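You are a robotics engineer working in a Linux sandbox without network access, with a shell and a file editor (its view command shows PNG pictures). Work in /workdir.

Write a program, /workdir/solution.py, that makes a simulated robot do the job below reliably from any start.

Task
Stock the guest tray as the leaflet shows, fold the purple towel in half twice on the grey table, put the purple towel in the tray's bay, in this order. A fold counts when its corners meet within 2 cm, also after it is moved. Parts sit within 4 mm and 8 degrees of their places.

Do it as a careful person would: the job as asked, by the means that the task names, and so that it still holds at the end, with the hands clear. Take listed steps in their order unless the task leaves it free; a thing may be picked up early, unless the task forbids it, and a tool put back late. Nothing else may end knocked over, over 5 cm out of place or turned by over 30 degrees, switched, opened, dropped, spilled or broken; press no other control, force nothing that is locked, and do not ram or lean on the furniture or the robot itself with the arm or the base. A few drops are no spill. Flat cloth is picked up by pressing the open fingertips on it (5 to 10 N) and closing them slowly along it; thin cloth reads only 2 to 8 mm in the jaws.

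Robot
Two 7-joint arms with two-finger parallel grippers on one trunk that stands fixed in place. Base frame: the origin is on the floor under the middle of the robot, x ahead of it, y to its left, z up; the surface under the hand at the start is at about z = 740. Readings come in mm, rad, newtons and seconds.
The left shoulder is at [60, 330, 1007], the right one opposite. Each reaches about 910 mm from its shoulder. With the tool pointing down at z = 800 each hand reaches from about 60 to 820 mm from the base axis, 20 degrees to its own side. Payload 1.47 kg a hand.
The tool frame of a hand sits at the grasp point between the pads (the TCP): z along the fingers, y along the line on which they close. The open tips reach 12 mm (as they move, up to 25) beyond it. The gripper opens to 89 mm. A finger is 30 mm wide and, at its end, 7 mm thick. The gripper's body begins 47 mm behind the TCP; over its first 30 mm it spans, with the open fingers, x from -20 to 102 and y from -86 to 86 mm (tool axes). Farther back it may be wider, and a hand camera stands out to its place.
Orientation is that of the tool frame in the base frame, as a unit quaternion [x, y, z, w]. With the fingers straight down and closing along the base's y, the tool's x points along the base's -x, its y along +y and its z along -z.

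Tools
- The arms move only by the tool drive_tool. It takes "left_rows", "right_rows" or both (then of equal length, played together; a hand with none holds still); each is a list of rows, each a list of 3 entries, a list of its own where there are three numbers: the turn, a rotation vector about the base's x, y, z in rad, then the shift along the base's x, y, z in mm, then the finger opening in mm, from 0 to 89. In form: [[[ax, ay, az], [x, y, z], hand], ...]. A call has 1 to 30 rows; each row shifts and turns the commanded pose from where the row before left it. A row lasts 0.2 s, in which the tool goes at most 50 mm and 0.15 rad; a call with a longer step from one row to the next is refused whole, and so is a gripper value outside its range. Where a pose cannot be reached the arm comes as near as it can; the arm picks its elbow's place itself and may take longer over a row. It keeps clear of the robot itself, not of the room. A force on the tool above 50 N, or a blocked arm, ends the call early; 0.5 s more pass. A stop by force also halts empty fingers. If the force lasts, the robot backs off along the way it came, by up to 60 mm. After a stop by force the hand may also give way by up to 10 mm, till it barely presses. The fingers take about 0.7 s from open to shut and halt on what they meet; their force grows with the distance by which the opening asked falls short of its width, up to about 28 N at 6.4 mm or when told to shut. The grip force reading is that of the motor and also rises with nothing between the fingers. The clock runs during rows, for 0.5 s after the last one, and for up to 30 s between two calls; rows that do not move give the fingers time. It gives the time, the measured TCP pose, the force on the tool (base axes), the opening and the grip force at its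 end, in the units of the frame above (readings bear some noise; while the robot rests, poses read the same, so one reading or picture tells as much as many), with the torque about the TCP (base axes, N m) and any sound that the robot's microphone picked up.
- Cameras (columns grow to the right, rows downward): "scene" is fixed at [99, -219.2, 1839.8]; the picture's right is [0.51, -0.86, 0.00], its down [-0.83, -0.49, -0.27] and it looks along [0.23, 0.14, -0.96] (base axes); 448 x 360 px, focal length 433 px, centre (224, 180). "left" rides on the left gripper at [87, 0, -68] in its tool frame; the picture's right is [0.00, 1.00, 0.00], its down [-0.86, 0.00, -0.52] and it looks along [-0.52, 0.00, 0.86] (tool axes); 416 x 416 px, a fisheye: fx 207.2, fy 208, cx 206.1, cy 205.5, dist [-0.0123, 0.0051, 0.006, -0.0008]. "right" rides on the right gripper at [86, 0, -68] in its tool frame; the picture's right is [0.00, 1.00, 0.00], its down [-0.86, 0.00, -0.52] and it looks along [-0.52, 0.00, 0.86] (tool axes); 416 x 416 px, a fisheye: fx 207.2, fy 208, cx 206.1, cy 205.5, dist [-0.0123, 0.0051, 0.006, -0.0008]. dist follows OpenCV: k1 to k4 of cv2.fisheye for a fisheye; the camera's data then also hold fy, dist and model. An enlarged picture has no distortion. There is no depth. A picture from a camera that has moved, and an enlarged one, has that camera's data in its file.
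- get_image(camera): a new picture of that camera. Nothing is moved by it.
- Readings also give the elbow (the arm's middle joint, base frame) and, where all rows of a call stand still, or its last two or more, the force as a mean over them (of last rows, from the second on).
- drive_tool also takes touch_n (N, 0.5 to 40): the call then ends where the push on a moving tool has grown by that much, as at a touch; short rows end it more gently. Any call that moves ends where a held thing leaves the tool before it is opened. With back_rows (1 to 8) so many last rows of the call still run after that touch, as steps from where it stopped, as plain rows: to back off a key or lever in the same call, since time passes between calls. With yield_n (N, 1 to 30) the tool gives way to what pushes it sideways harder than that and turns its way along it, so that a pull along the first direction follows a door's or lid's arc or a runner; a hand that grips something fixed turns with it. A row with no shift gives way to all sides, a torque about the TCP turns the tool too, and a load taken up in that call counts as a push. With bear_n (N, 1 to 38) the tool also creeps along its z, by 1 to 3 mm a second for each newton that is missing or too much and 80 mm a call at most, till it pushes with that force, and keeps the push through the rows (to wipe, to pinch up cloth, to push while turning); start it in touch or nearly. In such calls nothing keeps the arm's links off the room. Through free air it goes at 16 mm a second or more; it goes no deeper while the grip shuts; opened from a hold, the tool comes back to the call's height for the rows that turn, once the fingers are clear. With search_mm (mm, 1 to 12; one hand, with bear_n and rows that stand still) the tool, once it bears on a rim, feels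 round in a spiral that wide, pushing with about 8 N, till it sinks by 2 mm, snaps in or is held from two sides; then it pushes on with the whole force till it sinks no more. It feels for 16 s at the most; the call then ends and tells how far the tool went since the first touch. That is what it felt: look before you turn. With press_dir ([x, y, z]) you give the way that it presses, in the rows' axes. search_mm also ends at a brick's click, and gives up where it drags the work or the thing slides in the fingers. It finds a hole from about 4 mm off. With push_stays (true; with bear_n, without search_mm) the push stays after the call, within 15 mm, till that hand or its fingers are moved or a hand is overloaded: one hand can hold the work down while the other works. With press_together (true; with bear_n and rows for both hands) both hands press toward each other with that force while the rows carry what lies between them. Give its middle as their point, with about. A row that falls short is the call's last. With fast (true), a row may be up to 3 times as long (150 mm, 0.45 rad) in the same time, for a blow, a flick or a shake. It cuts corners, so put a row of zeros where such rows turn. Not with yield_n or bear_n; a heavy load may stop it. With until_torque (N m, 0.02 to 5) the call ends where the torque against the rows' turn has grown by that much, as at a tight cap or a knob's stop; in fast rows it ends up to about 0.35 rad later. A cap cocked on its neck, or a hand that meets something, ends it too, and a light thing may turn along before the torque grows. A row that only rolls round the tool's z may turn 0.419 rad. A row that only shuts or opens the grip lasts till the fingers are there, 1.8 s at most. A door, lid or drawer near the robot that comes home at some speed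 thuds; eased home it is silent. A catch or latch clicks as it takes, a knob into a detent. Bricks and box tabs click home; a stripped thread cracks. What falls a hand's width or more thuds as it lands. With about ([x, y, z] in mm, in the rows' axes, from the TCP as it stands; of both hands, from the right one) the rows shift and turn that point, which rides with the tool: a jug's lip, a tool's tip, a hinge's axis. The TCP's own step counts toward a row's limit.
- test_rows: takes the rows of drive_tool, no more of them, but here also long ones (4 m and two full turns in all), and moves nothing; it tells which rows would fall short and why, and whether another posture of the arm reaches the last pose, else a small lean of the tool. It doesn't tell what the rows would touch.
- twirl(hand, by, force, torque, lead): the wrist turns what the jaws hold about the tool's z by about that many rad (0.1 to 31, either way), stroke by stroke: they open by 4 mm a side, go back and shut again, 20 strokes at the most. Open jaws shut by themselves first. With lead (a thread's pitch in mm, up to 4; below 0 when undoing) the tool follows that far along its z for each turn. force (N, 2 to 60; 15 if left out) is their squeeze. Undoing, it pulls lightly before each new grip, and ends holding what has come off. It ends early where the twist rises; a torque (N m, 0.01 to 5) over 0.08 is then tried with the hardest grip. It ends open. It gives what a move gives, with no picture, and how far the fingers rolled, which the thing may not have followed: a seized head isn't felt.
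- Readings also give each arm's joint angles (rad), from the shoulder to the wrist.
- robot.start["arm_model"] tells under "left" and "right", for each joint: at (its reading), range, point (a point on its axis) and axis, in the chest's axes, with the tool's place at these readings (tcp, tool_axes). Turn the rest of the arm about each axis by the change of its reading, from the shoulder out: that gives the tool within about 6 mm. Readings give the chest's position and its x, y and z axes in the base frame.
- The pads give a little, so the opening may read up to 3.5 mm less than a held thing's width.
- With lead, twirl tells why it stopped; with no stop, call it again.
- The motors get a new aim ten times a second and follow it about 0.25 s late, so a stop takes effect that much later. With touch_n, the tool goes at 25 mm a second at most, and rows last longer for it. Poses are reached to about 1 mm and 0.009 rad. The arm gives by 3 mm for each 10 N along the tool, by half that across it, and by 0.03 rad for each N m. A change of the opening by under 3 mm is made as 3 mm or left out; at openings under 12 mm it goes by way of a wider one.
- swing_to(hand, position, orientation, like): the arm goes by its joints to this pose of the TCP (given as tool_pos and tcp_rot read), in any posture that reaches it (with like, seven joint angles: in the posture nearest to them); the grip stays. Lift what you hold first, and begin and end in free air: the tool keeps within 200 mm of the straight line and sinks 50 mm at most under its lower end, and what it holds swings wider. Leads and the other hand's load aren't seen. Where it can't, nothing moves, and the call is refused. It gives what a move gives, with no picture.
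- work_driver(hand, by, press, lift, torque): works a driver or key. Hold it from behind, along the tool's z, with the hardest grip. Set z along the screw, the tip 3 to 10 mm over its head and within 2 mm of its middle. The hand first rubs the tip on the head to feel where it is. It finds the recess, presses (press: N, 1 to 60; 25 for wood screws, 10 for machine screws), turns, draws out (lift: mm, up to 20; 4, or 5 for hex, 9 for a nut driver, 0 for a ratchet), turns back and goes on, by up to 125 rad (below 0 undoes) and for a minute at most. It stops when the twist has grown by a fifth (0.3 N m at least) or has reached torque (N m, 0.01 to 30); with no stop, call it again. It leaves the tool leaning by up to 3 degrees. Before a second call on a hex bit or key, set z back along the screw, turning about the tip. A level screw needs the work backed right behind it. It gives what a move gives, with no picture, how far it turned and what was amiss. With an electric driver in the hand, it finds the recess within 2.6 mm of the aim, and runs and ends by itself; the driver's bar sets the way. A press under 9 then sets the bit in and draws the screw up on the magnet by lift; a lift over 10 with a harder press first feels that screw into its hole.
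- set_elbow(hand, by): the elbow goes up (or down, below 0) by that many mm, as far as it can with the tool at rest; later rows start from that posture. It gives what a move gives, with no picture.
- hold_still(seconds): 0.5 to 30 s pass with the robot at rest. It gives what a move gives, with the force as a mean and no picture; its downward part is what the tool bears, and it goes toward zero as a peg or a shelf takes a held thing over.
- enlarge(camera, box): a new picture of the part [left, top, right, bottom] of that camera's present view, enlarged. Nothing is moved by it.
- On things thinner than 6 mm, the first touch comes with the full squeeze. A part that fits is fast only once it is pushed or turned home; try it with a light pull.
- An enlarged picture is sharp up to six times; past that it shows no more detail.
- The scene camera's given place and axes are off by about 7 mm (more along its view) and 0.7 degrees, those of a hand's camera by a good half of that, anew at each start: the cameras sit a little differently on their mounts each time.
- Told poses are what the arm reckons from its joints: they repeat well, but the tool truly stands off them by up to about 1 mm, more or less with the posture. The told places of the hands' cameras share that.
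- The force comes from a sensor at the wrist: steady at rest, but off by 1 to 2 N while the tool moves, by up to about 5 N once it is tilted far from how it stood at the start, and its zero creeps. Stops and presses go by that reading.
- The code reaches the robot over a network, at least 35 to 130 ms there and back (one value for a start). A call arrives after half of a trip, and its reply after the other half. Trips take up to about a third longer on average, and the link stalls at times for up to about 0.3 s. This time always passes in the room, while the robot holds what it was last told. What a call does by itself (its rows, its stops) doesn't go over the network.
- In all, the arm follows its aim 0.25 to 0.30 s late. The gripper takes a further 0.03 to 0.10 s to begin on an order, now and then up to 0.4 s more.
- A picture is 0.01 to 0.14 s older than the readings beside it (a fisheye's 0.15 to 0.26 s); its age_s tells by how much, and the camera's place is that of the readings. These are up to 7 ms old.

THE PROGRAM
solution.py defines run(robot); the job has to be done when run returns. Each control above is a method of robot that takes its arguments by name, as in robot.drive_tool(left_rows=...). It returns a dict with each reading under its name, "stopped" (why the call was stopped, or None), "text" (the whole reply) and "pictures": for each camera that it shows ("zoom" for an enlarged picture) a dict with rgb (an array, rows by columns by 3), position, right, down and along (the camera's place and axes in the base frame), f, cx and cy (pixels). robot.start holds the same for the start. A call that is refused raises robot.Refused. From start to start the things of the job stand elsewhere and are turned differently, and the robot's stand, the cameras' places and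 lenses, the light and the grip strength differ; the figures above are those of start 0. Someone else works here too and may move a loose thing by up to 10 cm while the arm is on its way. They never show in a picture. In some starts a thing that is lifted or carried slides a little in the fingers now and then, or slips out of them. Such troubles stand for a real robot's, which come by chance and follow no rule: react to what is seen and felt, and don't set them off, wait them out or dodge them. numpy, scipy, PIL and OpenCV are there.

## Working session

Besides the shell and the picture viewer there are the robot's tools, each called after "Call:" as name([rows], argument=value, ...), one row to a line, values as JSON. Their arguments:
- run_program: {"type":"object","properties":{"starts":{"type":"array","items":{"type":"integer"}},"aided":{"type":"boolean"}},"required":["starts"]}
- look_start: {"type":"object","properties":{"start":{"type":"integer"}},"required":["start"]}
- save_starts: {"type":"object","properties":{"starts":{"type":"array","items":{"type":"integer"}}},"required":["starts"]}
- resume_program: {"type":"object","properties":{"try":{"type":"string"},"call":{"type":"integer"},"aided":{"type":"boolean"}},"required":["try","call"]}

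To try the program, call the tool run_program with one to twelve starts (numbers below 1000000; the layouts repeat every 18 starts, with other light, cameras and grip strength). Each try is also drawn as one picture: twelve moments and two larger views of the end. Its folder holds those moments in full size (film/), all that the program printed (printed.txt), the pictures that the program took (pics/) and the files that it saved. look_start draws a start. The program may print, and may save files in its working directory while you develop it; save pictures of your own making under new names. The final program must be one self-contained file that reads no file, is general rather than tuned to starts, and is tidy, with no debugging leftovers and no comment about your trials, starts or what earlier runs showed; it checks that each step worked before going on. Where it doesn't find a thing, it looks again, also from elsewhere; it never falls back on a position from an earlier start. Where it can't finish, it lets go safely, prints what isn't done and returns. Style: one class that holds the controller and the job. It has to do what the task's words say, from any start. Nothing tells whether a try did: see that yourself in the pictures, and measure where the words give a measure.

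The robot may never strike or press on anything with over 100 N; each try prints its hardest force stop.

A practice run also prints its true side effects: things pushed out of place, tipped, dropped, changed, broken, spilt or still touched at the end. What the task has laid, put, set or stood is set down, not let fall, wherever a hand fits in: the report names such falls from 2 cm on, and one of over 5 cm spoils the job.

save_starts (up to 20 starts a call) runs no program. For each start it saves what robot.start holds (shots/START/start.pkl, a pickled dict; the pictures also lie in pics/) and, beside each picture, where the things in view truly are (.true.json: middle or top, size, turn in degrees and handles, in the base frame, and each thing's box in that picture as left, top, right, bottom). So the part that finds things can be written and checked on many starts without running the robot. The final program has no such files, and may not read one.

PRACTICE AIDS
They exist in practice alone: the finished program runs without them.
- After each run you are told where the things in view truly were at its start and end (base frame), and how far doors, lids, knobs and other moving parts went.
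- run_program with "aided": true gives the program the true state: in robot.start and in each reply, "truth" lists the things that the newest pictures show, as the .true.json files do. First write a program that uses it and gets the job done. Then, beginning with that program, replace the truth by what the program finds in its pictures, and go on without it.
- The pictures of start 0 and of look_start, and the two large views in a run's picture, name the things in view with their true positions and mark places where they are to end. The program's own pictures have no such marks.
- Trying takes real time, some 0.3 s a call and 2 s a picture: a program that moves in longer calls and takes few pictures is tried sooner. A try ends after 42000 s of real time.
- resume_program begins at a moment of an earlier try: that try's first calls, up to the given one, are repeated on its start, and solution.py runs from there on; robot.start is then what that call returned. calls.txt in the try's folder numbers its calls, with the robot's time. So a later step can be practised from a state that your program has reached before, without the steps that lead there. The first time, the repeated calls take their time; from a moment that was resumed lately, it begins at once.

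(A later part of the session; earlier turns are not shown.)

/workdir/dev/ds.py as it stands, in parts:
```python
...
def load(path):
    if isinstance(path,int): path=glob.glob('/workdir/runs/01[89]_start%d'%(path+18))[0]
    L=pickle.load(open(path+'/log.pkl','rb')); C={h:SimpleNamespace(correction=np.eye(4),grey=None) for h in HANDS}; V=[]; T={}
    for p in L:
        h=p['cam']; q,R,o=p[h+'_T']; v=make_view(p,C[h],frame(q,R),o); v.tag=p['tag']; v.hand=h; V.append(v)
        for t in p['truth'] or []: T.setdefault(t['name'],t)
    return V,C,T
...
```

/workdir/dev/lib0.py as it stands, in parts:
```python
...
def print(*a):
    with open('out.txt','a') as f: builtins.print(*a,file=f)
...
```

```bash
cd /workdir && cat src/c_vision.py src/d_find.py
```

```text
# ------------------------------------------------------------------------------------------ vision

# How far the shift and the turn of a free thing, and of one that rests level, may be from a guess.
FREE_DOUBT = (9, 9, 5, 0.1, 0.1, 0.3)
LEVEL_DOUBT = (9, 9, 0.01, 1e-4, 1e-4, 0.3)


def eye_pose(view):
    return view.tool @ view.camera.correction @ view.mount


def project(view, points):
    """Pixel places of points; those behind the camera land far outside the picture."""
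    x, y, z = np.moveaxis(inward(eye_pose(view), points), -1, 0)
    if view.fisheye is None:
        scale = 1 / np.maximum(z, 1e-3)
    else:
        off = np.hypot(x, y) + 1e-9
        angle = np.minimum(np.arctan2(off, z), 1.6)
        square, (k1, k2, k3, k4) = angle * angle, view.fisheye
        scale = angle * (1 + square * (k1 + square * (k2 + square * (k3 + square * k4)))) / off
    return np.stack([x * scale, y * scale], -1) * view.focal + view.centre


def sample(image, pixels):
    places = np.clip(pixels - 0.5, -9, 999).astype(np.float32)
    return cv2.remap(image, places, None, cv2.INTER_LINEAR)


def make_view(picture, camera, tool, opening):
    """A picture with its camera, in Lab colours, and the part of it that shows the room."""
    axes = Rotation.from_matrix(np.array([picture[name] for name in ("right", "down", "along")]).T).as_matrix()
    view = SimpleNamespace(mount=inverse(tool) @ frame(picture["position"], axes), camera=camera, tool=tool,
                           focal=np.array([picture["f"], picture.get("fy", picture["f"])]),
                           centre=np.array([picture["cx"], picture["cy"]]),
                           fisheye=np.array(picture["dist"]) if picture.get("model") else None)
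    rgb = cv2.GaussianBlur(np.asarray(picture["rgb"], np.float32), (0, 0), 0.7)
    rows, columns = np.indices(rgb.shape[:2])
    room = np.ones(rgb.shape[:2], np.uint8)
    if view.fisheye is not None:
        room[np.hypot(columns - view.centre[0], rows - view.centre[1]) > 1.07 * view.focal[0]] = 0
        room[rows > view.centre[1] + 0.6 * view.focal[1]] = 0
    for solid in (block((-60, 38), (-52, 52), (-48, -46)), *gripper_blocks(opening)[4:]):
        corners = solid[:3] + box_corners(solid[3:6] + 1)
        pixels = np.clip(project(view, outward(tool, corners)), -9999, 9999)
        cv2.fillConvexPoly(room, cv2.convexHull(pixels.astype(np.int32)), 0)
    view.room = cv2.erode(room, np.ones((5, 5), np.uint8), borderValue=0).astype(np.float32)
    if camera.grey is None:
        camera.grey = table_grey(view, rgb)
    view.rgb = rgb * (0.55 / camera.grey)
    view.lab = cv2.cvtColor(np.clip(view.rgb * 0.75, 0, 1), cv2.COLOR_RGB2Lab)
    view.colours = {}
    return view


def table_grey(view, rgb):
    """The colour of the grey table in a wide picture: the commonest of its pale colours."""
    ground = ground_grid(eye_pose(view)[:2, 3], 260, 5, TABLE)
    pixels = project(view, ground)
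    colours = sample(rgb, pixels)[sample(view.room, pixels) > 0.5]
    pale = colours[(np.ptp(colours, axis=1) < 0.27 * colours.max(1)) & (colours.max(1) > 60)]
    pale = pale[pale.sum(1) >= np.percentile(pale.sum(1), 35)]
    return np.median(pale, 0).astype(np.float32)


def ground_grid(middle, reach, cell, z):
    """A level grid of points; x grows with the column and y with the row."""
    x, y = np.meshgrid(*(at + np.arange(-far, far + cell / 2, cell) for at, far in zip(middle, np.ones(2) * reach)))
    return np.stack([x, y, np.full_like(x, z, float)], -1)


def outline(shape, eye):
    """Points and directions of the edges that a shape shows to an eye in its own frame."""
    loops = [line for line in shape.lines if eye[2] > line[0, 2] + 5 or not shape.hulls]
    for hull in shape.hulls:
        rays = hull - eye
        ahead = unit(rays.mean(0))
        right = unit(np.cross(ahead, [0.31, 0.55, 0.13]))
        flat = rays @ np.c_[right, np.cross(ahead, right)] / np.maximum(rays @ ahead, 1)[:, None]
        loops.append(hull[cv2.convexHull(flat.astype(np.float32), returnPoints=False)[:, 0]])
    points, directions = zip(*(along(loop, shape.spacing) for loop in loops))
    return np.concatenate(points), np.concatenate(directions)


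def in_sight(view, points, thing, others):
    """Which points on a thing are hidden neither by the gripper, nor by itself or others."""
    seen = sample(view.room, project(view, points)[None])[0] > 0.5
    eye = eye_pose(view)[:3, 3]
    rays = points[:, None] + unit(eye - points)[:, None] * np.r_[2.5, 5, 8:130:7][:, None]
    for other in [thing] + [other for other in others if other is not thing]:
        local = inward(other.pose, rays[seen])
        near = (np.abs(local) < other.shape.half + 3).all(-1)
        hidden = np.zeros(near.shape, bool)
        hidden[near] = distance(other.shape.blocks, local[near]) < (-0.7 if other is thing else other.shape.halo)
        seen[seen] = ~hidden.any(1)
    return seen


def match_edges(view, thing, others, reach):
    """For each visible point of a thing's outline, the likeliest edge within reach in a picture.

    Gives the points, the growth of their image offset per mm, that offset and the edge's clearness.
    """
    points, directions = outline(thing.shape, inward(thing.pose, eye_pose(view)[:3, 3]))
    points, directions = outward(thing.pose, points), directions @ thing.pose[:3, :3].T
    seen = in_sight(view, points, thing, others)
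    if seen.sum() < 8:
        return None
    points, directions = points[seen], directions[seen]
    pixels = project(view, points)
    slopes = project(view, points[:, None] + np.eye(3)) - pixels[:, None]
    tangents = unit(np.einsum("ni,nij->nj", directions, slopes))
    normals = tangents[:, ::-1] * [-1, 1]
    growth = np.einsum("nij,nj->ni", slopes, normals)
    span = max(2.0, reach * np.median(np.linalg.norm(growth, axis=1)))
    steps = np.arange(-np.ceil(span) - 2, np.ceil(span) + 3)
    strips = [sample(view.lab, (pixels + side * tangents)[:, None] + normals[:, None] * steps[:, None])
              for side in (-1.5, 0, 1.5)]
    across = np.linalg.norm(np.gradient(sum(strips) / 3, axis=1), axis=2)
    lengthwise = np.linalg.norm(strips[2] - strips[0], axis=2) / 3
    before, middle, after = across[:, :-2], across[:, 1:-1], across[:, 2:]
    strength = np.maximum(middle - 1.5 * lengthwise[:, 1:-1], 0) ** 2
    clearness = strength / (strength + 0.8 ** 2) * ((middle >= before) & (middle > after))
    best = np.argmax(clearness * middle ** 0.3 * np.exp(-2 * (steps[1:-1] / span) ** 2), axis=1)
    before, middle, after, clearness = (v[np.arange(len(best)), best] for v in (before, middle, after, clearness))
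    offset = steps[1:-1][best] + np.clip((after - before) / (2 * (2 * middle - before - after) + 1e-6), -1, 1)
    return points, growth, offset, clearness


def fit(things, views, others=(), reaches=(5, 3, 2, 1.2, 1), doubt=FREE_DOUBT, axes=np.eye(3), camera=None):
    """Move things until their outlines lie on the edges in the views, and rate each by its support.

    doubt tells how far shift and turn, in the given axes, may depart from the first guess. With a
    camera, the place of that camera on its hand is found too.
    """
    size = 6 * len(things) + 6
    stiffness = np.diag(1 / np.r_[np.tile(doubt, len(things)), np.ones(6)] ** 2)
    frames = np.kron(np.eye(size // 3), axes)
    stiffness = frames @ stiffness @ frames.T
    if camera:
        stiffness[-6:, -6:] = camera.stiffness
    gone = np.zeros(size)
    for reach in reaches:
        equations, offsets, weights, spans = [], [], [], []
        for index, thing in enumerate(things):
            support = count = 0
            for view in views:
                matches = match_edges(view, thing, others, reach)
                if matches is None:
                    continue
                points, growth, offset, clearness = matches
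                scale = np.linalg.norm(growth, axis=1)
                noise = np.hypot(0.4, 0.2 * scale)
                rows = np.zeros((len(points), size))
                rows[:, 6 * index:6 * index + 6] = np.c_[growth, np.cross(points - thing.pose[:3, 3], growth)]
                if view.camera is camera:
                    local = growth @ view.tool[:3, :3]
                    rows[:, -6:] = -np.c_[local, np.cross(inward(view.tool, points), local)]
                equations.append(rows / noise[:, None])
                offsets.append(offset / noise)
                weights.append(clearness / 6)
                spans.append(np.maximum(1, reach * scale / noise / 3))
                support += np.sum(clearness * np.exp(-(offset / noise / 2.5) ** 2))
                count += len(points)
            thing.support, thing.seen = support / (count + 15), count
        if not equations:
            return None
        equations, offsets, weights, spans = map(np.concatenate, (equations, offsets, weights, spans))
        step = np.zeros(size)
        for tighten in (2, 1, 1, 1):
            weighted = equations.T * (weights / (1 + ((equations @ step - offsets) / spans / tighten) ** 2))
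            firmness = weighted @ equations + stiffness
            step = np.linalg.solve(firmness, weighted @ offsets - stiffness @ gone)
        gone += step
        for thing, move in zip(things, step.reshape(-1, 6)):
            thing.pose = frame(thing.pose[:3, 3] + move[:3], turn(move[3:]) @ thing.pose[:3, :3])
        if camera:
            camera.correction = frame(step[-6:-3], turn(step[-3:])) @ camera.correction
    return firmness[-6:, -6:]


def calibrate_on_fingers(views):
    """Find a camera's place from its open fingers, which alone stay dark in all its wide pictures."""
    view = SimpleNamespace(**vars(views[0]))
    camera = view.camera
    lightness = np.minimum(np.max([each.lab[..., 0] for each in views], 0), 30)
    view.lab, view.room = np.dstack([lightness] * 3), np.ones_like(view.room)
    fingers = make_thing("fingers", view.tool)
    camera.stiffness = np.diag(1 / np.array([6, 4, 6, 0.002, 0.002, 0.003]) ** 2)
    firmness = fit([fingers], [view], reaches=(14, 10, 7, 5, 3, 2, 1), doubt=[1e-4] * 3 + [1e-6] * 3, camera=camera)
    if fingers.support > 0.35:
        camera.stiffness = 4 * firmness
    else:
        camera.correction = np.eye(4)


def colour_map(view, name):
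    """How much each pixel has the colour of a thing, from 0 to 1."""
    if name not in view.colours:
        hue, tolerance, saturation = COLOURS[name]
        light, a, b = np.moveaxis(view.lab, -1, 0)
        off = np.abs(wrap(np.arctan2(b, a) - np.radians(hue))) / np.radians(tolerance)
        vivid = np.hypot(a, b) / (light + 16) / saturation
        share = np.clip(2.5 - 2 * off, 0, 1) * np.clip(5 * vivid - 4.5, 0, 1) * (light > 4)
        view.colours[name] = share.astype(np.float32)
    return view.colours[name]


def mosaic(views, name, ground):
    """How much the points of a grid have the colour of a thing, as a mean over views."""
    total, count = 0, 0.2
    for view in views:
        pixels = project(view, ground)
        room = sample(view.room, pixels)
        total, count = total + room * sample(colour_map(view, name), pixels), count + room
    return total / count


def peaks(scores, count, apart):
    """Layer, row and column of the best few separate maxima in a stack of score maps."""
    best, found = scores.max(0), []
    for _ in range(count):
        row, column = np.unravel_index(best.argmax(), best.shape)
        found.append((scores[:, row, column].argmax(), row, column))
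        best[max(row - apart, 0):row + apart + 1, max(column - apart, 0):column + apart + 1] = -9
    return found


def spectra(stencils, shape):
    """Fourier transforms that slide centred stencils over a map of some shape."""
    half = stencils.shape[1] // 2
    padded = np.zeros((len(stencils), *(fft.next_fast_len(side + half + 1) for side in shape)), np.complex64)
    padded[:, :2 * half + 1, :2 * half + 1] = stencils
    return fft.fft2(np.roll(padded, (-half, -half), (1, 2))).conj()


def slide(transforms, field):
    spectrum = fft.fft2(field.astype(np.complex64), transforms.shape[1:])
    return np.array([fft.ifft2(spectrum * each)[:len(field), :field.shape[1]].real for each in transforms])


def outline_scores(points, directions, views, ground, yaws):
    """How well a level outline, at each yaw and place of a grid, meets edges that run its way."""
    cell = ground[0, 1, 0] - ground[0, 0, 0]
    size = int(np.linalg.norm(points[:, :2], axis=1).max() / cell) + 2
    stencils = np.zeros((len(yaws), 2 * size + 1, 2 * size + 1), np.complex64)
    for stencil, spin in zip(stencils, np.exp(1j * yaws)):
        places = (points[:, 0] + 1j * points[:, 1]) * spin / cell + size * (1 + 1j)
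        normals = 1j * (directions[:, 0] + 1j * directions[:, 1]) * spin
        np.add.at(stencil, (np.rint(places.imag).astype(int), np.rint(places.real).astype(int)), normals ** 2)
    transforms = spectra(stencils / len(points), ground.shape[:2])
    scores, cover = np.zeros((len(yaws), *ground.shape[:2]), np.float32), 0.7
    for view in views:
        pixels = project(view, ground)
        weight = sample(view.room, pixels) * np.clip(2.2 * unit(eye_pose(view)[:3, 3] - ground)[..., 2] - 0.9, 0, 1)
        down, across = np.gradient(sample(view.lab, pixels), axis=(0, 1))
        field = ((across + 1j * down) ** 2).sum(2)
        field = ndimage.gaussian_filter(field / (np.abs(field) + 1.2 ** 2) * weight, 0.7)
        for score, match in zip(scores, slide(transforms, field)):
            score += 0.25 * match + 0.75 * cv2.dilate(match, np.ones((5, 5), np.uint8))
        cover = cover + ndimage.uniform_filter(weight, size)
    return scores / cover.astype(np.float32)


def beside(thing, points, margin):
    """Which points lie off the ground that a level thing covers."""
    return (np.abs(inward(thing.pose, points)) > thing.shape.half + margin)[..., :2].any(-1)


def outline_guesses(name, views, zone, skip):
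    """Level poses within a zone, and not on the things to skip, at which a flat thing's outline shows."""
    shape = SHAPES[name]
    points, directions = outline(shape, np.array([0, 0, 5000.0]))
    top = 5 if name == "soap" else points[:, 2].max()
    middle = (points.max(0) + points.min(0)) * [0.5, 0.5, 0] + UP * top
    large = name in ("tray", "board")
    yaws = np.radians(np.arange(0, 360 if name == "tray" else 180, 3 if large else 6))
    ground = ground_grid(*zone, 3 if large else 2, TABLE + top + (0 if large else shape.half[2] + 7))
    scores = outline_scores(points - middle, directions, views, ground, yaws)
    if name in COLOURS:
        scores *= 0.2 + ndimage.uniform_filter(mosaic(views, name, ground), int(shape.half[1] / 2))
    for thing in skip:
        scores *= beside(thing, ground, 10)
    return [frame(ground[row, column], turn(UP * yaws[layer])) @ frame(-middle)
            for layer, row, column in peaks(scores, 3, 10)]


def colour_guesses(name, views, zone):
    """Standing and lying poses within a zone that would fill a round thing with its colour."""
    radius = SHAPES[name].half[0]
    standing = np.mean([mosaic(views, name, ground_grid(*zone, 2, TABLE + z)) for z in (25, 45, 65, 85)], 0)
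    ground = ground_grid(*zone, 2, TABLE + 4 + radius)
    flat = mosaic(views, name, ground)
    guesses = [frame([*ground[row, column, :2], TABLE + 48])
               for _, row, column in peaks(cv2.GaussianBlur(standing, (0, 0), radius / 4)[None], 2, 12)
               if standing[row, column] > 0.25]
    yaws = np.radians(np.arange(0, 180, 7.5))
    stencils = np.array([(np.abs(ground_grid((0, 0), 50, 2, 0) @ turn(UP * yaw)) < [41, radius, 1]).all(2)
                         for yaw in yaws])
    scores = slide(spectra(stencils / stencils.sum((1, 2), keepdims=True), flat.shape), flat)
    for layer, row, column in peaks(scores, 2, 25):
        if scores[layer, row, column] > 0.3:
            guesses += [frame(ground[row, column], turn(UP * yaws[layer]) @ turn([0, way * np.pi / 2, 0]))
                        for way in (-1, 1)]
    return guesses


def colour_share(thing, views, others):
    """The share of a thing's visible outside that has its colour."""
    hits = count = 0
    for view in views:
        points, _ = outline(thing.shape, inward(thing.pose, eye_pose(view)[:3, 3]))
        points = outward(thing.pose, points)
        points = points[in_sight(view, points, thing, others)]
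        if len(points):
            inside = project(view, 0.75 * points + 0.25 * thing.pose[:3, 3])
            hits, count = hits + sample(colour_map(view, thing.name), inside[None]).sum(), count + len(points)
    return hits / (count + 5)


def rating(thing, views, others):
    """How well a fitted thing agrees with the views; above SURE it is taken to be there."""
    if thing.name not in COLOURS:
        return thing.support
    return thing.support * min(1, colour_share(thing, views, others) / 0.6)


def refit(name, pose, views, others, reaches=(7, 5, 3, 2, 1.2), **options):
    """A thing fitted to the views from a first guess, with its rating."""
    thing, others = make_thing(name, pose), [other for other in others if other.name != name]
    options.setdefault("doubt", FREE_DOUBT if name in PARTS else LEVEL_DOUBT)
    fit([thing], views, others, reaches, **options)
    thing.rating = rating(thing, views, others)
    return thing


def refit_expected(name, pose, views, others, departures, **options):
    """Like refit, for a part that is expected close to a pose but may have made one of some departures."""
    expected = refit(name, pose, views, others, (3, 2, 1.2, 1), **options)
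    departed = max((refit(name, departure @ pose, views, others, **options) for departure in departures),
                   key=lambda thing: thing.rating)
    return departed if departed.rating > 1.12 * expected.rating else expected


def ground_height(points, things):
    """The height of the table, or of the board, towel or tray on it, under each of some points."""
    heights = np.full(len(points), TABLE)
    for ground in (thing for thing in things if thing.name in GROUNDS):
        for solid in ground.shape.blocks:
            over = (np.abs(inward(ground.pose, points) - solid[:3]) < solid[3:6])[:, :2].all(1)
            heights[over] = np.maximum(heights[over], TABLE + solid[2] + solid[5])
    return heights


def levelled(name, pose, others):
    """The nearest pose in which a part rests level on the ground under its middle."""
    axis, half = pose[:3, 2], SHAPES[name].half
    standing = abs(axis[2]) > 0.7
    rotation = turn(arc_between(axis, UP * np.sign(axis[2]) if standing else unit(axis * [1, 1, 0]))) @ pose[:3, :3]
    height = ground_height(pose[None, :3, 3], others)[0] + (half[2] if standing else half[0] - 3 * (name == "mug"))
    return frame([*pose[:2, 3], height], rotation)


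def refit_resting(name, pose, views, others):
    """Like refit, but a part is tried both level and leaning, as it does over the board's edge."""
    tries = [refit(name, pose, views, others)]
    level = levelled(name, tries[0].pose, others)
    if name in FLAT:
        tries += [refit(name, level @ frame(rotation=turn(lean)), views, others)
                  for lean in ([0.22, 0, 0], [-0.22, 0, 0], [0, 0.22, 0], [0, -0.22, 0])]
    best = max(tries, key=lambda thing: thing.rating)
    resting = refit(name, level, views, others, doubt=LEVEL_DOUBT)
    if resting.rating > 0.88 * best.rating:
        return resting
    points = outward(best.pose, surface_points(best.shape.blocks, 8))
    sunk = (ground_height(points, [other for other in others if other.name != "tray"]) - points[:, 2]).max()
    best.pose = shifted(best.pose, UP * np.clip(sunk - 1, 0, 4))
    return best


def find(name, views, zone, others, skip=()):
    """A thing as found within a zone (middle and reach), or None."""
    guesses = colour_guesses(name, views, zone) if name in ROUND else outline_guesses(name, views, zone, skip)
    best = max((refit(name, guess, views, others) for guess in guesses), key=lambda thing: thing.rating, default=None)
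    if best and name in PARTS:
        best = refit_resting(name, best.pose, views, others)
    return best if best and best.rating > SURE else None


def find_seats(tray, views):
    """Where the leaflet puts each part, in the tray's frame; a bottle goes into the ring of its colour."""
    def agreement(rings):
        return sum(mosaic(views, name, outward(tray.pose, circle(18, 25, *ring))[None]).mean()
                   for name, ring in zip(BOTTLES, rings))
    rings = max(permutations(RINGS), key=agreement)
    places = {**SEATS, **{name: (*ring, 48) for name, ring in zip(BOTTLES, rings)}}
    return {name: frame(place) for name, place in places.items()}


def find_leaflet(views, tray):
    """The leaflet, from where its cream and brown paper begins behind the other things."""
    ground, yaws = ground_grid((660, -100), (140, 520), 4, TABLE + 2), np.radians(np.arange(-20, 21, 2.0))
    paper = np.maximum(mosaic(views, "cream", ground), mosaic(views, "board", ground)) * beside(tray, ground, 30)
    x, y, _ = np.moveaxis(np.array([ground_grid((0, 0), 272, 4, 0) @ turn(UP * yaw) for yaw in yaws]), -1, 0)
    stencils = 2.0 * ((x > 2) & (x < 40) & (np.abs(y) < 210)) - ((np.abs(x) < 40) & (np.abs(y) < 250))
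    layer, row, column = peaks(slide(spectra(stencils, paper.shape), paper), 1, 1)[0]
    return make_thing("leaflet", frame([*ground[row, column, :2], TABLE], turn(UP * yaws[layer])))


def find_walls(views):
    """The walls beside the table, from where its grey gives way to cream on the left."""
    ground, surplus = ground_grid((500, 580), (160, 180), 4, TABLE), 0
    for view in views:
        pixels = project(view, ground)
        surplus = surplus + (sample(view.room, pixels) * (sample(colour_map(view, "cream"), pixels) - 0.6)).sum(1)
    return make_thing("walls", frame([500, ground[np.cumsum(surplus).argmin(), 0, 1], TABLE]))


def find_brink(views):
    """The x of the table's near edge, where the dark floor gives way to it."""
    ground = ground_grid((260, -100), (120, 400), 2, TABLE)
    total, count = 0, 0.1
    for view in views:
        pixels = project(view, ground)
        room = sample(view.room, pixels)
        total, count = total + room * sample(view.lab[..., 0], pixels), count + room
    light = np.median(total / count, 0)
    rise = np.diff(light[:-10]).argmax()
    return ground[0, rise + (light[rise:] > 0.9 * light[rise + 8]).argmax(), 0]


def find_towel(views, height, yaw=None):
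    """The towel with its size and corners (near left, near right, far right, far left), or None."""
    ground = ground_grid((450, -100), (300, 600), 2, TABLE + height)
    purple = cv2.morphologyEx((mosaic(views, "towel", ground) > 0.5).astype(np.uint8), cv2.MORPH_OPEN, np.ones((3, 3)))
    joined = cv2.morphologyEx(purple, cv2.MORPH_CLOSE, np.ones((23, 23)))
    borders, _ = cv2.findContours(joined, cv2.RETR_EXTERNAL, cv2.CHAIN_APPROX_NONE)
    border = max(borders, key=cv2.contourArea, default=None)
    if border is None or cv2.contourArea(border) < 800:
        return None
    points = ground[border[:, 0, 1], border[:, 0, 0]]
    yaw = wrap(4 * np.radians(cv2.minAreaRect(border)[2])) / 4 if yaw is None else yaw
    axes = frame(rotation=turn(UP * yaw))
    local, corners = inward(axes, points), []
    for diagonal in np.array([[-1, 1, 0], [-1, -1, 0], [1, -1, 0], [1, 1, 0]]):
        corner = local[(local @ diagonal).argmax()].copy()
        inside = (corner - local) * diagonal
        for axis in (0, 1):
            edge = (inside[:, axis] < 12) & (np.abs(inside[:, 1 - axis] - 32) < 20)
            corner[axis] = local[edge, axis].mean() if edge.any() else corner[axis]
        corners.append(corner - 1.5 * diagonal)
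    corners = outward(axes, corners)
    ahead = corners[2] + corners[3] - corners[0] - corners[1]
    towel = make_thing("towel", frame([*corners.mean(0)[:2], TABLE], turn(UP * heading(ahead))))
    towel.corners, towel.border = corners, points
    towel.size = np.ptp(inward(towel.pose, points), axis=0)[:2] - 4
    towel.rating = 4 * cv2.contourArea(border) / np.prod(towel.size + 4)
    return towel
```

```bash
cd /workdir && ls -la dev/ | awk '{print $5,$6,$7,$8,$9}' && ls runs | tr '\n' ' ' && for f in dev/e1[0-3].py; do echo "== $f"; head -c 1500 $f; done; python3 - <<'E'
import json,glob
for n in range(18):
    f=glob.glob('/workdir/shots/%d/pics/*scene*.true.json'%n)[0]; T=json.load(open(f)); T=T['things'] if isinstance(T,dict) else T
    T={t['name']:t for t in T}
    print(n,*[(k[:6],[round(x) for x in T[k]['centre'][:2]],T[k].get('yaw')) for k in ('bamboo guest tray','purple towel','toiletries board') if k in T])
E
```

```text
    
4096 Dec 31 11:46 .
4096 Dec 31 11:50 ..
176 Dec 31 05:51 cal0.npy
3038 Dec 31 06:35 calR.pkl
682 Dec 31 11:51 cfg.py
5643 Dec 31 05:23 cl.py
600 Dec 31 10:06 crop.py
8327 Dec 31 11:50 debug.py
2562 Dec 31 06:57 ds.py
1069 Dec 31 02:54 e1.py
616 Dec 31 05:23 e10.py
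1884 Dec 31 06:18 e11.py
1323 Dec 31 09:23 e12.py
1761 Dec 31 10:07 e13.py
1002 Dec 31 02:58 e2.py
620 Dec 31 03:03 e3.py
3200 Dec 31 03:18 e4.py
4526 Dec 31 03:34 e5.py
5287 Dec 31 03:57 e6.py
1041 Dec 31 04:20 e7.py
1505 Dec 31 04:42 e8.py
1242 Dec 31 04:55 e9.py
1219 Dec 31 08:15 fk.py
1666 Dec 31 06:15 lay.py
4186 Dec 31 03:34 lib0.py
1987 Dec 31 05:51 m2.py
1917 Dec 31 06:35 m3.py
1448 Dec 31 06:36 m4.py
2174 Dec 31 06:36 m5.py
1872 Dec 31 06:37 m6.py
1468 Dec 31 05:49 meas.py
892 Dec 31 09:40 o1.txt
930 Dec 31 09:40 o2.txt
955 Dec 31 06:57 t1.py
1291 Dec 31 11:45 t10.py
600 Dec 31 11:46 t11.py
1183 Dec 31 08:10 t2.py
758 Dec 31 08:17 t3.py
1169 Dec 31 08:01 t4.py
953 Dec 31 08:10 t5.py
1153 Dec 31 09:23 t6.py
888 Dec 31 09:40 t7.py
996 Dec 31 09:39 t8.py
1006 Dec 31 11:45 t9.py
3002 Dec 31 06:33 tray0.pkl
1966 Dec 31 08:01 world0.pkl
1966 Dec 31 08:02 world1.pkl
1966 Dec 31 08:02 world10.pkl
1966 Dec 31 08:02 world11.pkl
1966 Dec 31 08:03 world12.pkl
1966 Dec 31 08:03 world13.pkl
1966 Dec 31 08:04 world14.pkl
1966 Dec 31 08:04 world15.pkl
1966 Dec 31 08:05 world16.pkl
1966 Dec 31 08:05 world17.pkl
1966 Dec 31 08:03 world2.pkl
1966 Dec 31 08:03 world3.pkl
1966 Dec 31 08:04 world4.pkl
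1966 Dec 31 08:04 world5.pkl
1966 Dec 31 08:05 world6.pkl
1966 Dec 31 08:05 world7.pkl
1966 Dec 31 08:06 world8.pkl
1966 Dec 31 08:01 world9.pkl
002_start0 003_start0 004_start2 005_start17 007_start17 007_start35 007_start71 007_start89 008_start107 008_start125 008_start17 008_start35 008_start71 008_start89 010_start107 010_start125 010_start143 010_start161 010_start17 010_start179 010_start197 010_start35 010_start53 010_start71 010_start89 011_start2 012_start17 013_start17 014_start17 015_start35 016_start107 016_start125 016_start143 016_start161 016_start17 016_start179 016_start197 016_start35 016_start53 016_start71 016_start89 017_start107 017_start125 017_start143 017_start161 017_start17 017_start179 017_start197 017_start35 017_start53 017_start71 017_start89 018_start18 018_start19 018_start20 018_start21 018_start22 018_start23 018_start24 018_start25 018_start26 019_start27 019_start28 019_start29 019_start30 019_start31 019_start32 019_start33 019_start34 019_start35 020_start0 020_start1 020_start2 021_start0 021_start1 021_start6 022_start0 023_start1 023_start17 023_start5 024_start107 024_start125 024_start143 024_start161 024_start17 024_start179 024_start197 024_start35 024_start53 024_start71 024_start89 025_start1 025_start10 025_start11 025_start12 025_start13 025_start14 025_start15 025_start16 025_start17 025_start2 025_start3 025_start8 == dev/e10.py
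def run(robot):
    b=B(robot); k=KEYS.index(round(float(b.st['pictures']['scene']['position'][0]),1)); t0=time.time()
    F=[{},dict(lean1=0),dict(s2=86),dict(s2=60),dict(lean2=0.2),dict(g2=42),dict(g2=56),dict(H2=85),dict(sh=5),dict(sh=0),dict(ax=5)][k]
    C=[(55,50,0.3,0.3,15),(55,58,0.25,0.25,15),(55,68,0.2,0.2,15),(55,58,0.25,0.7,15),(40,58,0.25,0.25,15),(40,58,0.25,0.7,15),(70,58,0.25,0.25,15),(70,58,0.25,0.7,15),(86,58,0.25,0.5,15),(55,58,0.25,0.5,35),(25,58,0.25,0.5,15)][k]
    print(F,C)
    S=folds(b,**F)
    for tag in 'ABC': S=carry(b,S,*C,tag,dx=45*(tag=='A'))
    print('t',int(time.time()-t0))
== dev/e11.py
def run(robot):
    b=B(robot); t0=time.time(); D=np.radians
    for h in ('left','right'): print(h,b.pos(h),np.array(b.st[h+'_joint angles']).round(2).tolist())
    pickle.dump({k:v for k,v in robot.start.items() if k!='pictures'},open('start.pkl','wb'))
    def to(ways):
        W={}
        for h,(p,y1) in ways.items():
            y0=Y[h]; n=max(1,int(abs(y1-y0)/1.5)+1); p0=b.pos(h); W[h]=[(p0+(np.array(p)-p0)*k/4,down(y0+(y1-y0)*k/4),89) for k in range(1,5)]; Y[h]=y1
        b.both(W)
        for h in ways: print(h,b.st['clock'],b.pos(h),'%.0f'%np.degrees(Y[h]),np.array(b.st[h+'_joint angles']).round(2).tolist(),b.st[h+'_elbow'])
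    Y={}
    for h,s,p,y,q7 in (('right',-1,[400,-380,1000],D(180),0),('left',1,[400,330,1000],D(90),-1.57)):
        b.up(b.r.swing_to(hand=h,position=list(map(float,p)),orientation=list(Rot.from_matrix(down(y)).as_quat()),like=[0.5,-0.2,-0.2,2.1,0,1.2,q7])); Y[h]=y
        print(h,b.st['clock'],b.pos(h),np.array(b.st[h+'_joint angles']).round(2).tolist())
    p=b.pic('right',None,'over'); t=b.truth('bamboo guest tray',p); a=D(t['yaw']); c=np.array(t['centre'])+Rot.from_euler('z',a).apply([87,5,0]); c[2]=765
    az=np.arctan2(c[1]+330,c[0]-60)
    LV=[([400,330,930],90),([363,400,930],180),([363,230,930],180),([363,60,930],180),([400,140,930],270),([400,350,930],270)]
    for k,(lp,ly) in enumerate(LV):
        w={'left':(lp,D(ly))}
        if k<3:
            y=az+D((75,180,285)[k]); w['right']=(np.r_[c[:2]-down(y)[:2,0]*30,(900,940,900)[k]],y== dev/e12.py


def log(*a):
    with open('out.txt','a') as f: print(*a,file=f)
np.set_printoptions(precision=2,suppress=True,linewidth=200)
def run(robot):
    j=GuestTrayJob(robot)
    def say(t): log(t,j.pose('left')[:3,3].round(),'elbow',j.reading['left_elbow'],np.array(j.reading['left_joint angles']),j.reading['clock'])
    j.swing("right", pointing_down((400, -480, 1000), 0))
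    for q1,q3 in ((-0.4,0.35),(-0.8,0.8)):
        def swing(pose):
            sw=posture('left',pose)[1]
            like=[-bearing('left',pose[:3,3])+q1,-0.4,q3,2.3,0.15,1.2,sw]
            j.reading=robot.swing_to(hand='left',position=pose[:3,3].tolist(),like=like,orientation=Rotation.from_matrix(pose[:3,:3]).as_quat().tolist()); say('swing')
        swing(pointing_down((400, 290, 1000), -np.pi / 2))
        for s in SURVEY['left']:
            e=j.station(*s,935); j.drive({'left':glide('left',j.pose('left'),e,3)+[e]}); say('survey')
        for k in range(2):
            for p,a in (((352,349,900),40),((405,-45,900),0),((300,386,1040),60)):
                j.travel('left',pointing_down(p,np.radians(a))); say('travel')
        swing(j.pose('left'))
        j.drive({'left':[j.pose('left')]*15}); say('still')
        for k in range(3):
            j.drive({'left':[shifted(j.pose('left'),UP*-60),j.pose('left')]},step=10); say('updown')
== dev/e13.py
def carry2(b,S,kind,s,dist,lam,tag,shift,pat=False,drag=0):
    c,a,l,m=S; h='right'; left=((c-m)@l).max()+2; near=((c-m)@a).min()-1
    if kind=='open': d=-l; e=m+a*(near+s)+l*left; L=122-dist; Y={h:-np.pi}
    if kind=='spine': d=l; e=m+a*(s-86)-l*59; L=122-dist; Y={h:-np.pi}
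    if kind=='near': d=a; e=m+a*near+l*(left-s); L=172-dist; Y={h:-1.5*np.pi}
    Lb=L+22
    pinch(b,{h:e},d,Y,dist,lam,769,17); p=tips(b,h)
    def W(u,z):
        R=leaned(d,lam,Y[h]); return (p+d*u+Z*z-R[:,2]*25,R,None)
    b.both({h:[W(L*0.2,L*0.6),W(L*0.7,Lb+5),W(L*0.9,Lb+45)]},v=20); print('  w',b.st[h+'_gripper_width']); b.pic(h,[56,80,356,380],tag+'lift')
    c,t=look(b); print('  hang',(np.array(list(c)+[t['centre']])-tips(b,h)).round().astype(int).tolist())
    p=p+shift
    b.both({h:[W(L-4+drag,Lb+39),W(L-4+drag,Lb+12),W(0.69*L+0.6*drag,0.72*Lb),W(0.27*L+0.3*drag,0.35*Lb),W(0,3)]},v=20)
    release(b,Y,d,lam,min(89,(dist+12)/np.cos(lam)),742)
    b.go(h,np.r_[(m+shift)[:2],880],down(-np.pi)); b.pic(h,[56,80,356,380],tag+'end')
    S=stack(b,tag)
    if pat:
        c,a,l,m=S
        b.go(h,np.r_[(m-a*40)[:2],790],down(facing(l,-np.pi)),70); b.play({h:[[[0,0,0],[0,0,0],70]]*10},bear_n=5); b.go(h,np.r_[m[:2],880]); S=stack(b,tag+'pat')
    return S
def run(robot):
    b=B(robot); k=KEYS.index(round(float(b.st['pictures']['scene']['position'][0]),1)); t0=time.time()
    C=[('open',30,35,.25),('open',30,45,.22),('open',30,55,.2),('open',50,45,.22),('open',20,45,.22),('open',75,45,.22),('near',0 ('bamboo', [435, -358], 82.0) ('purple', [426, 20], None) ('toilet', [355, 289], -92.0)
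1 ('bamboo', [473, -526], 17.0) ('purple', [492, -101], None) ('toilet', [395, 214], -93.0)
2 ('bamboo', [414, -373], 180.0) ('purple', [410, -89], None) ('toilet', [353, 236], -91.0)
3 ('bamboo', [410, -400], 61.0) ('purple', [443, 58], None) ('toilet', [359, 336], -84.0)
4 ('bamboo', [454, -364], -94.0) ('purple', [409, 6], None) ('toilet', [353, 278], -91.0)
5 ('bamboo', [490, -386], -174.0) ('purple', [500, -7], None) ('toilet', [400, 310], -90.0)
6 ('bamboo', [457, -470], -85.0) ('purple', [466, -153], None) ('toilet', [400, 160], -90.0)
7 ('bamboo', [421, -399], 83.0) ('purple', [406, 30], None) ('toilet', [360, 306], -90.0)
8 ('bamboo', [472, -346], 112.0) ('purple', [499, -6], None) ('toilet', [400, 310], -90.0)
9 ('bamboo', [474, -427], -167.0) ('purple', [474, 0], None) ('toilet', [400, 260], -90.0)
10 ('bamboo', [416, -436], 75.0) ('purple', [436, -33], None) ('toilet', [350, 260], -90.0)
11 ('bamboo', [435, -423], 92.0) ('purple', [452, -45], None) ('toilet', [361, 257], -86.0)
12 ('bamboo', [409, -391], -85.0) ('purple', [439, -49], None) ('toilet', [357, 245], -92.0)
13 ('bamboo', [399, -321], 96.0) ('purple', [451, 50], None) ('toilet', [358, 364], -87.0)
14 ('bamboo', [429, -344], -104.0) ('purple', [438, -35], None) ('toilet', [350, 260], -90.0)
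15 ('bamboo', [405, -239], -104.0) ('purple', [446, 14], None) ('toilet', [360, 378], -92.0)
16 ('bamboo', [412, -402], 116.0) ('purple', [443, -35], None) ('toilet', [372, 258], -90.0)
17 ('bamboo', [460, -461], 6.0) ('purple', [490, -85], None) ('toilet', [416, 288], -79.0)
```

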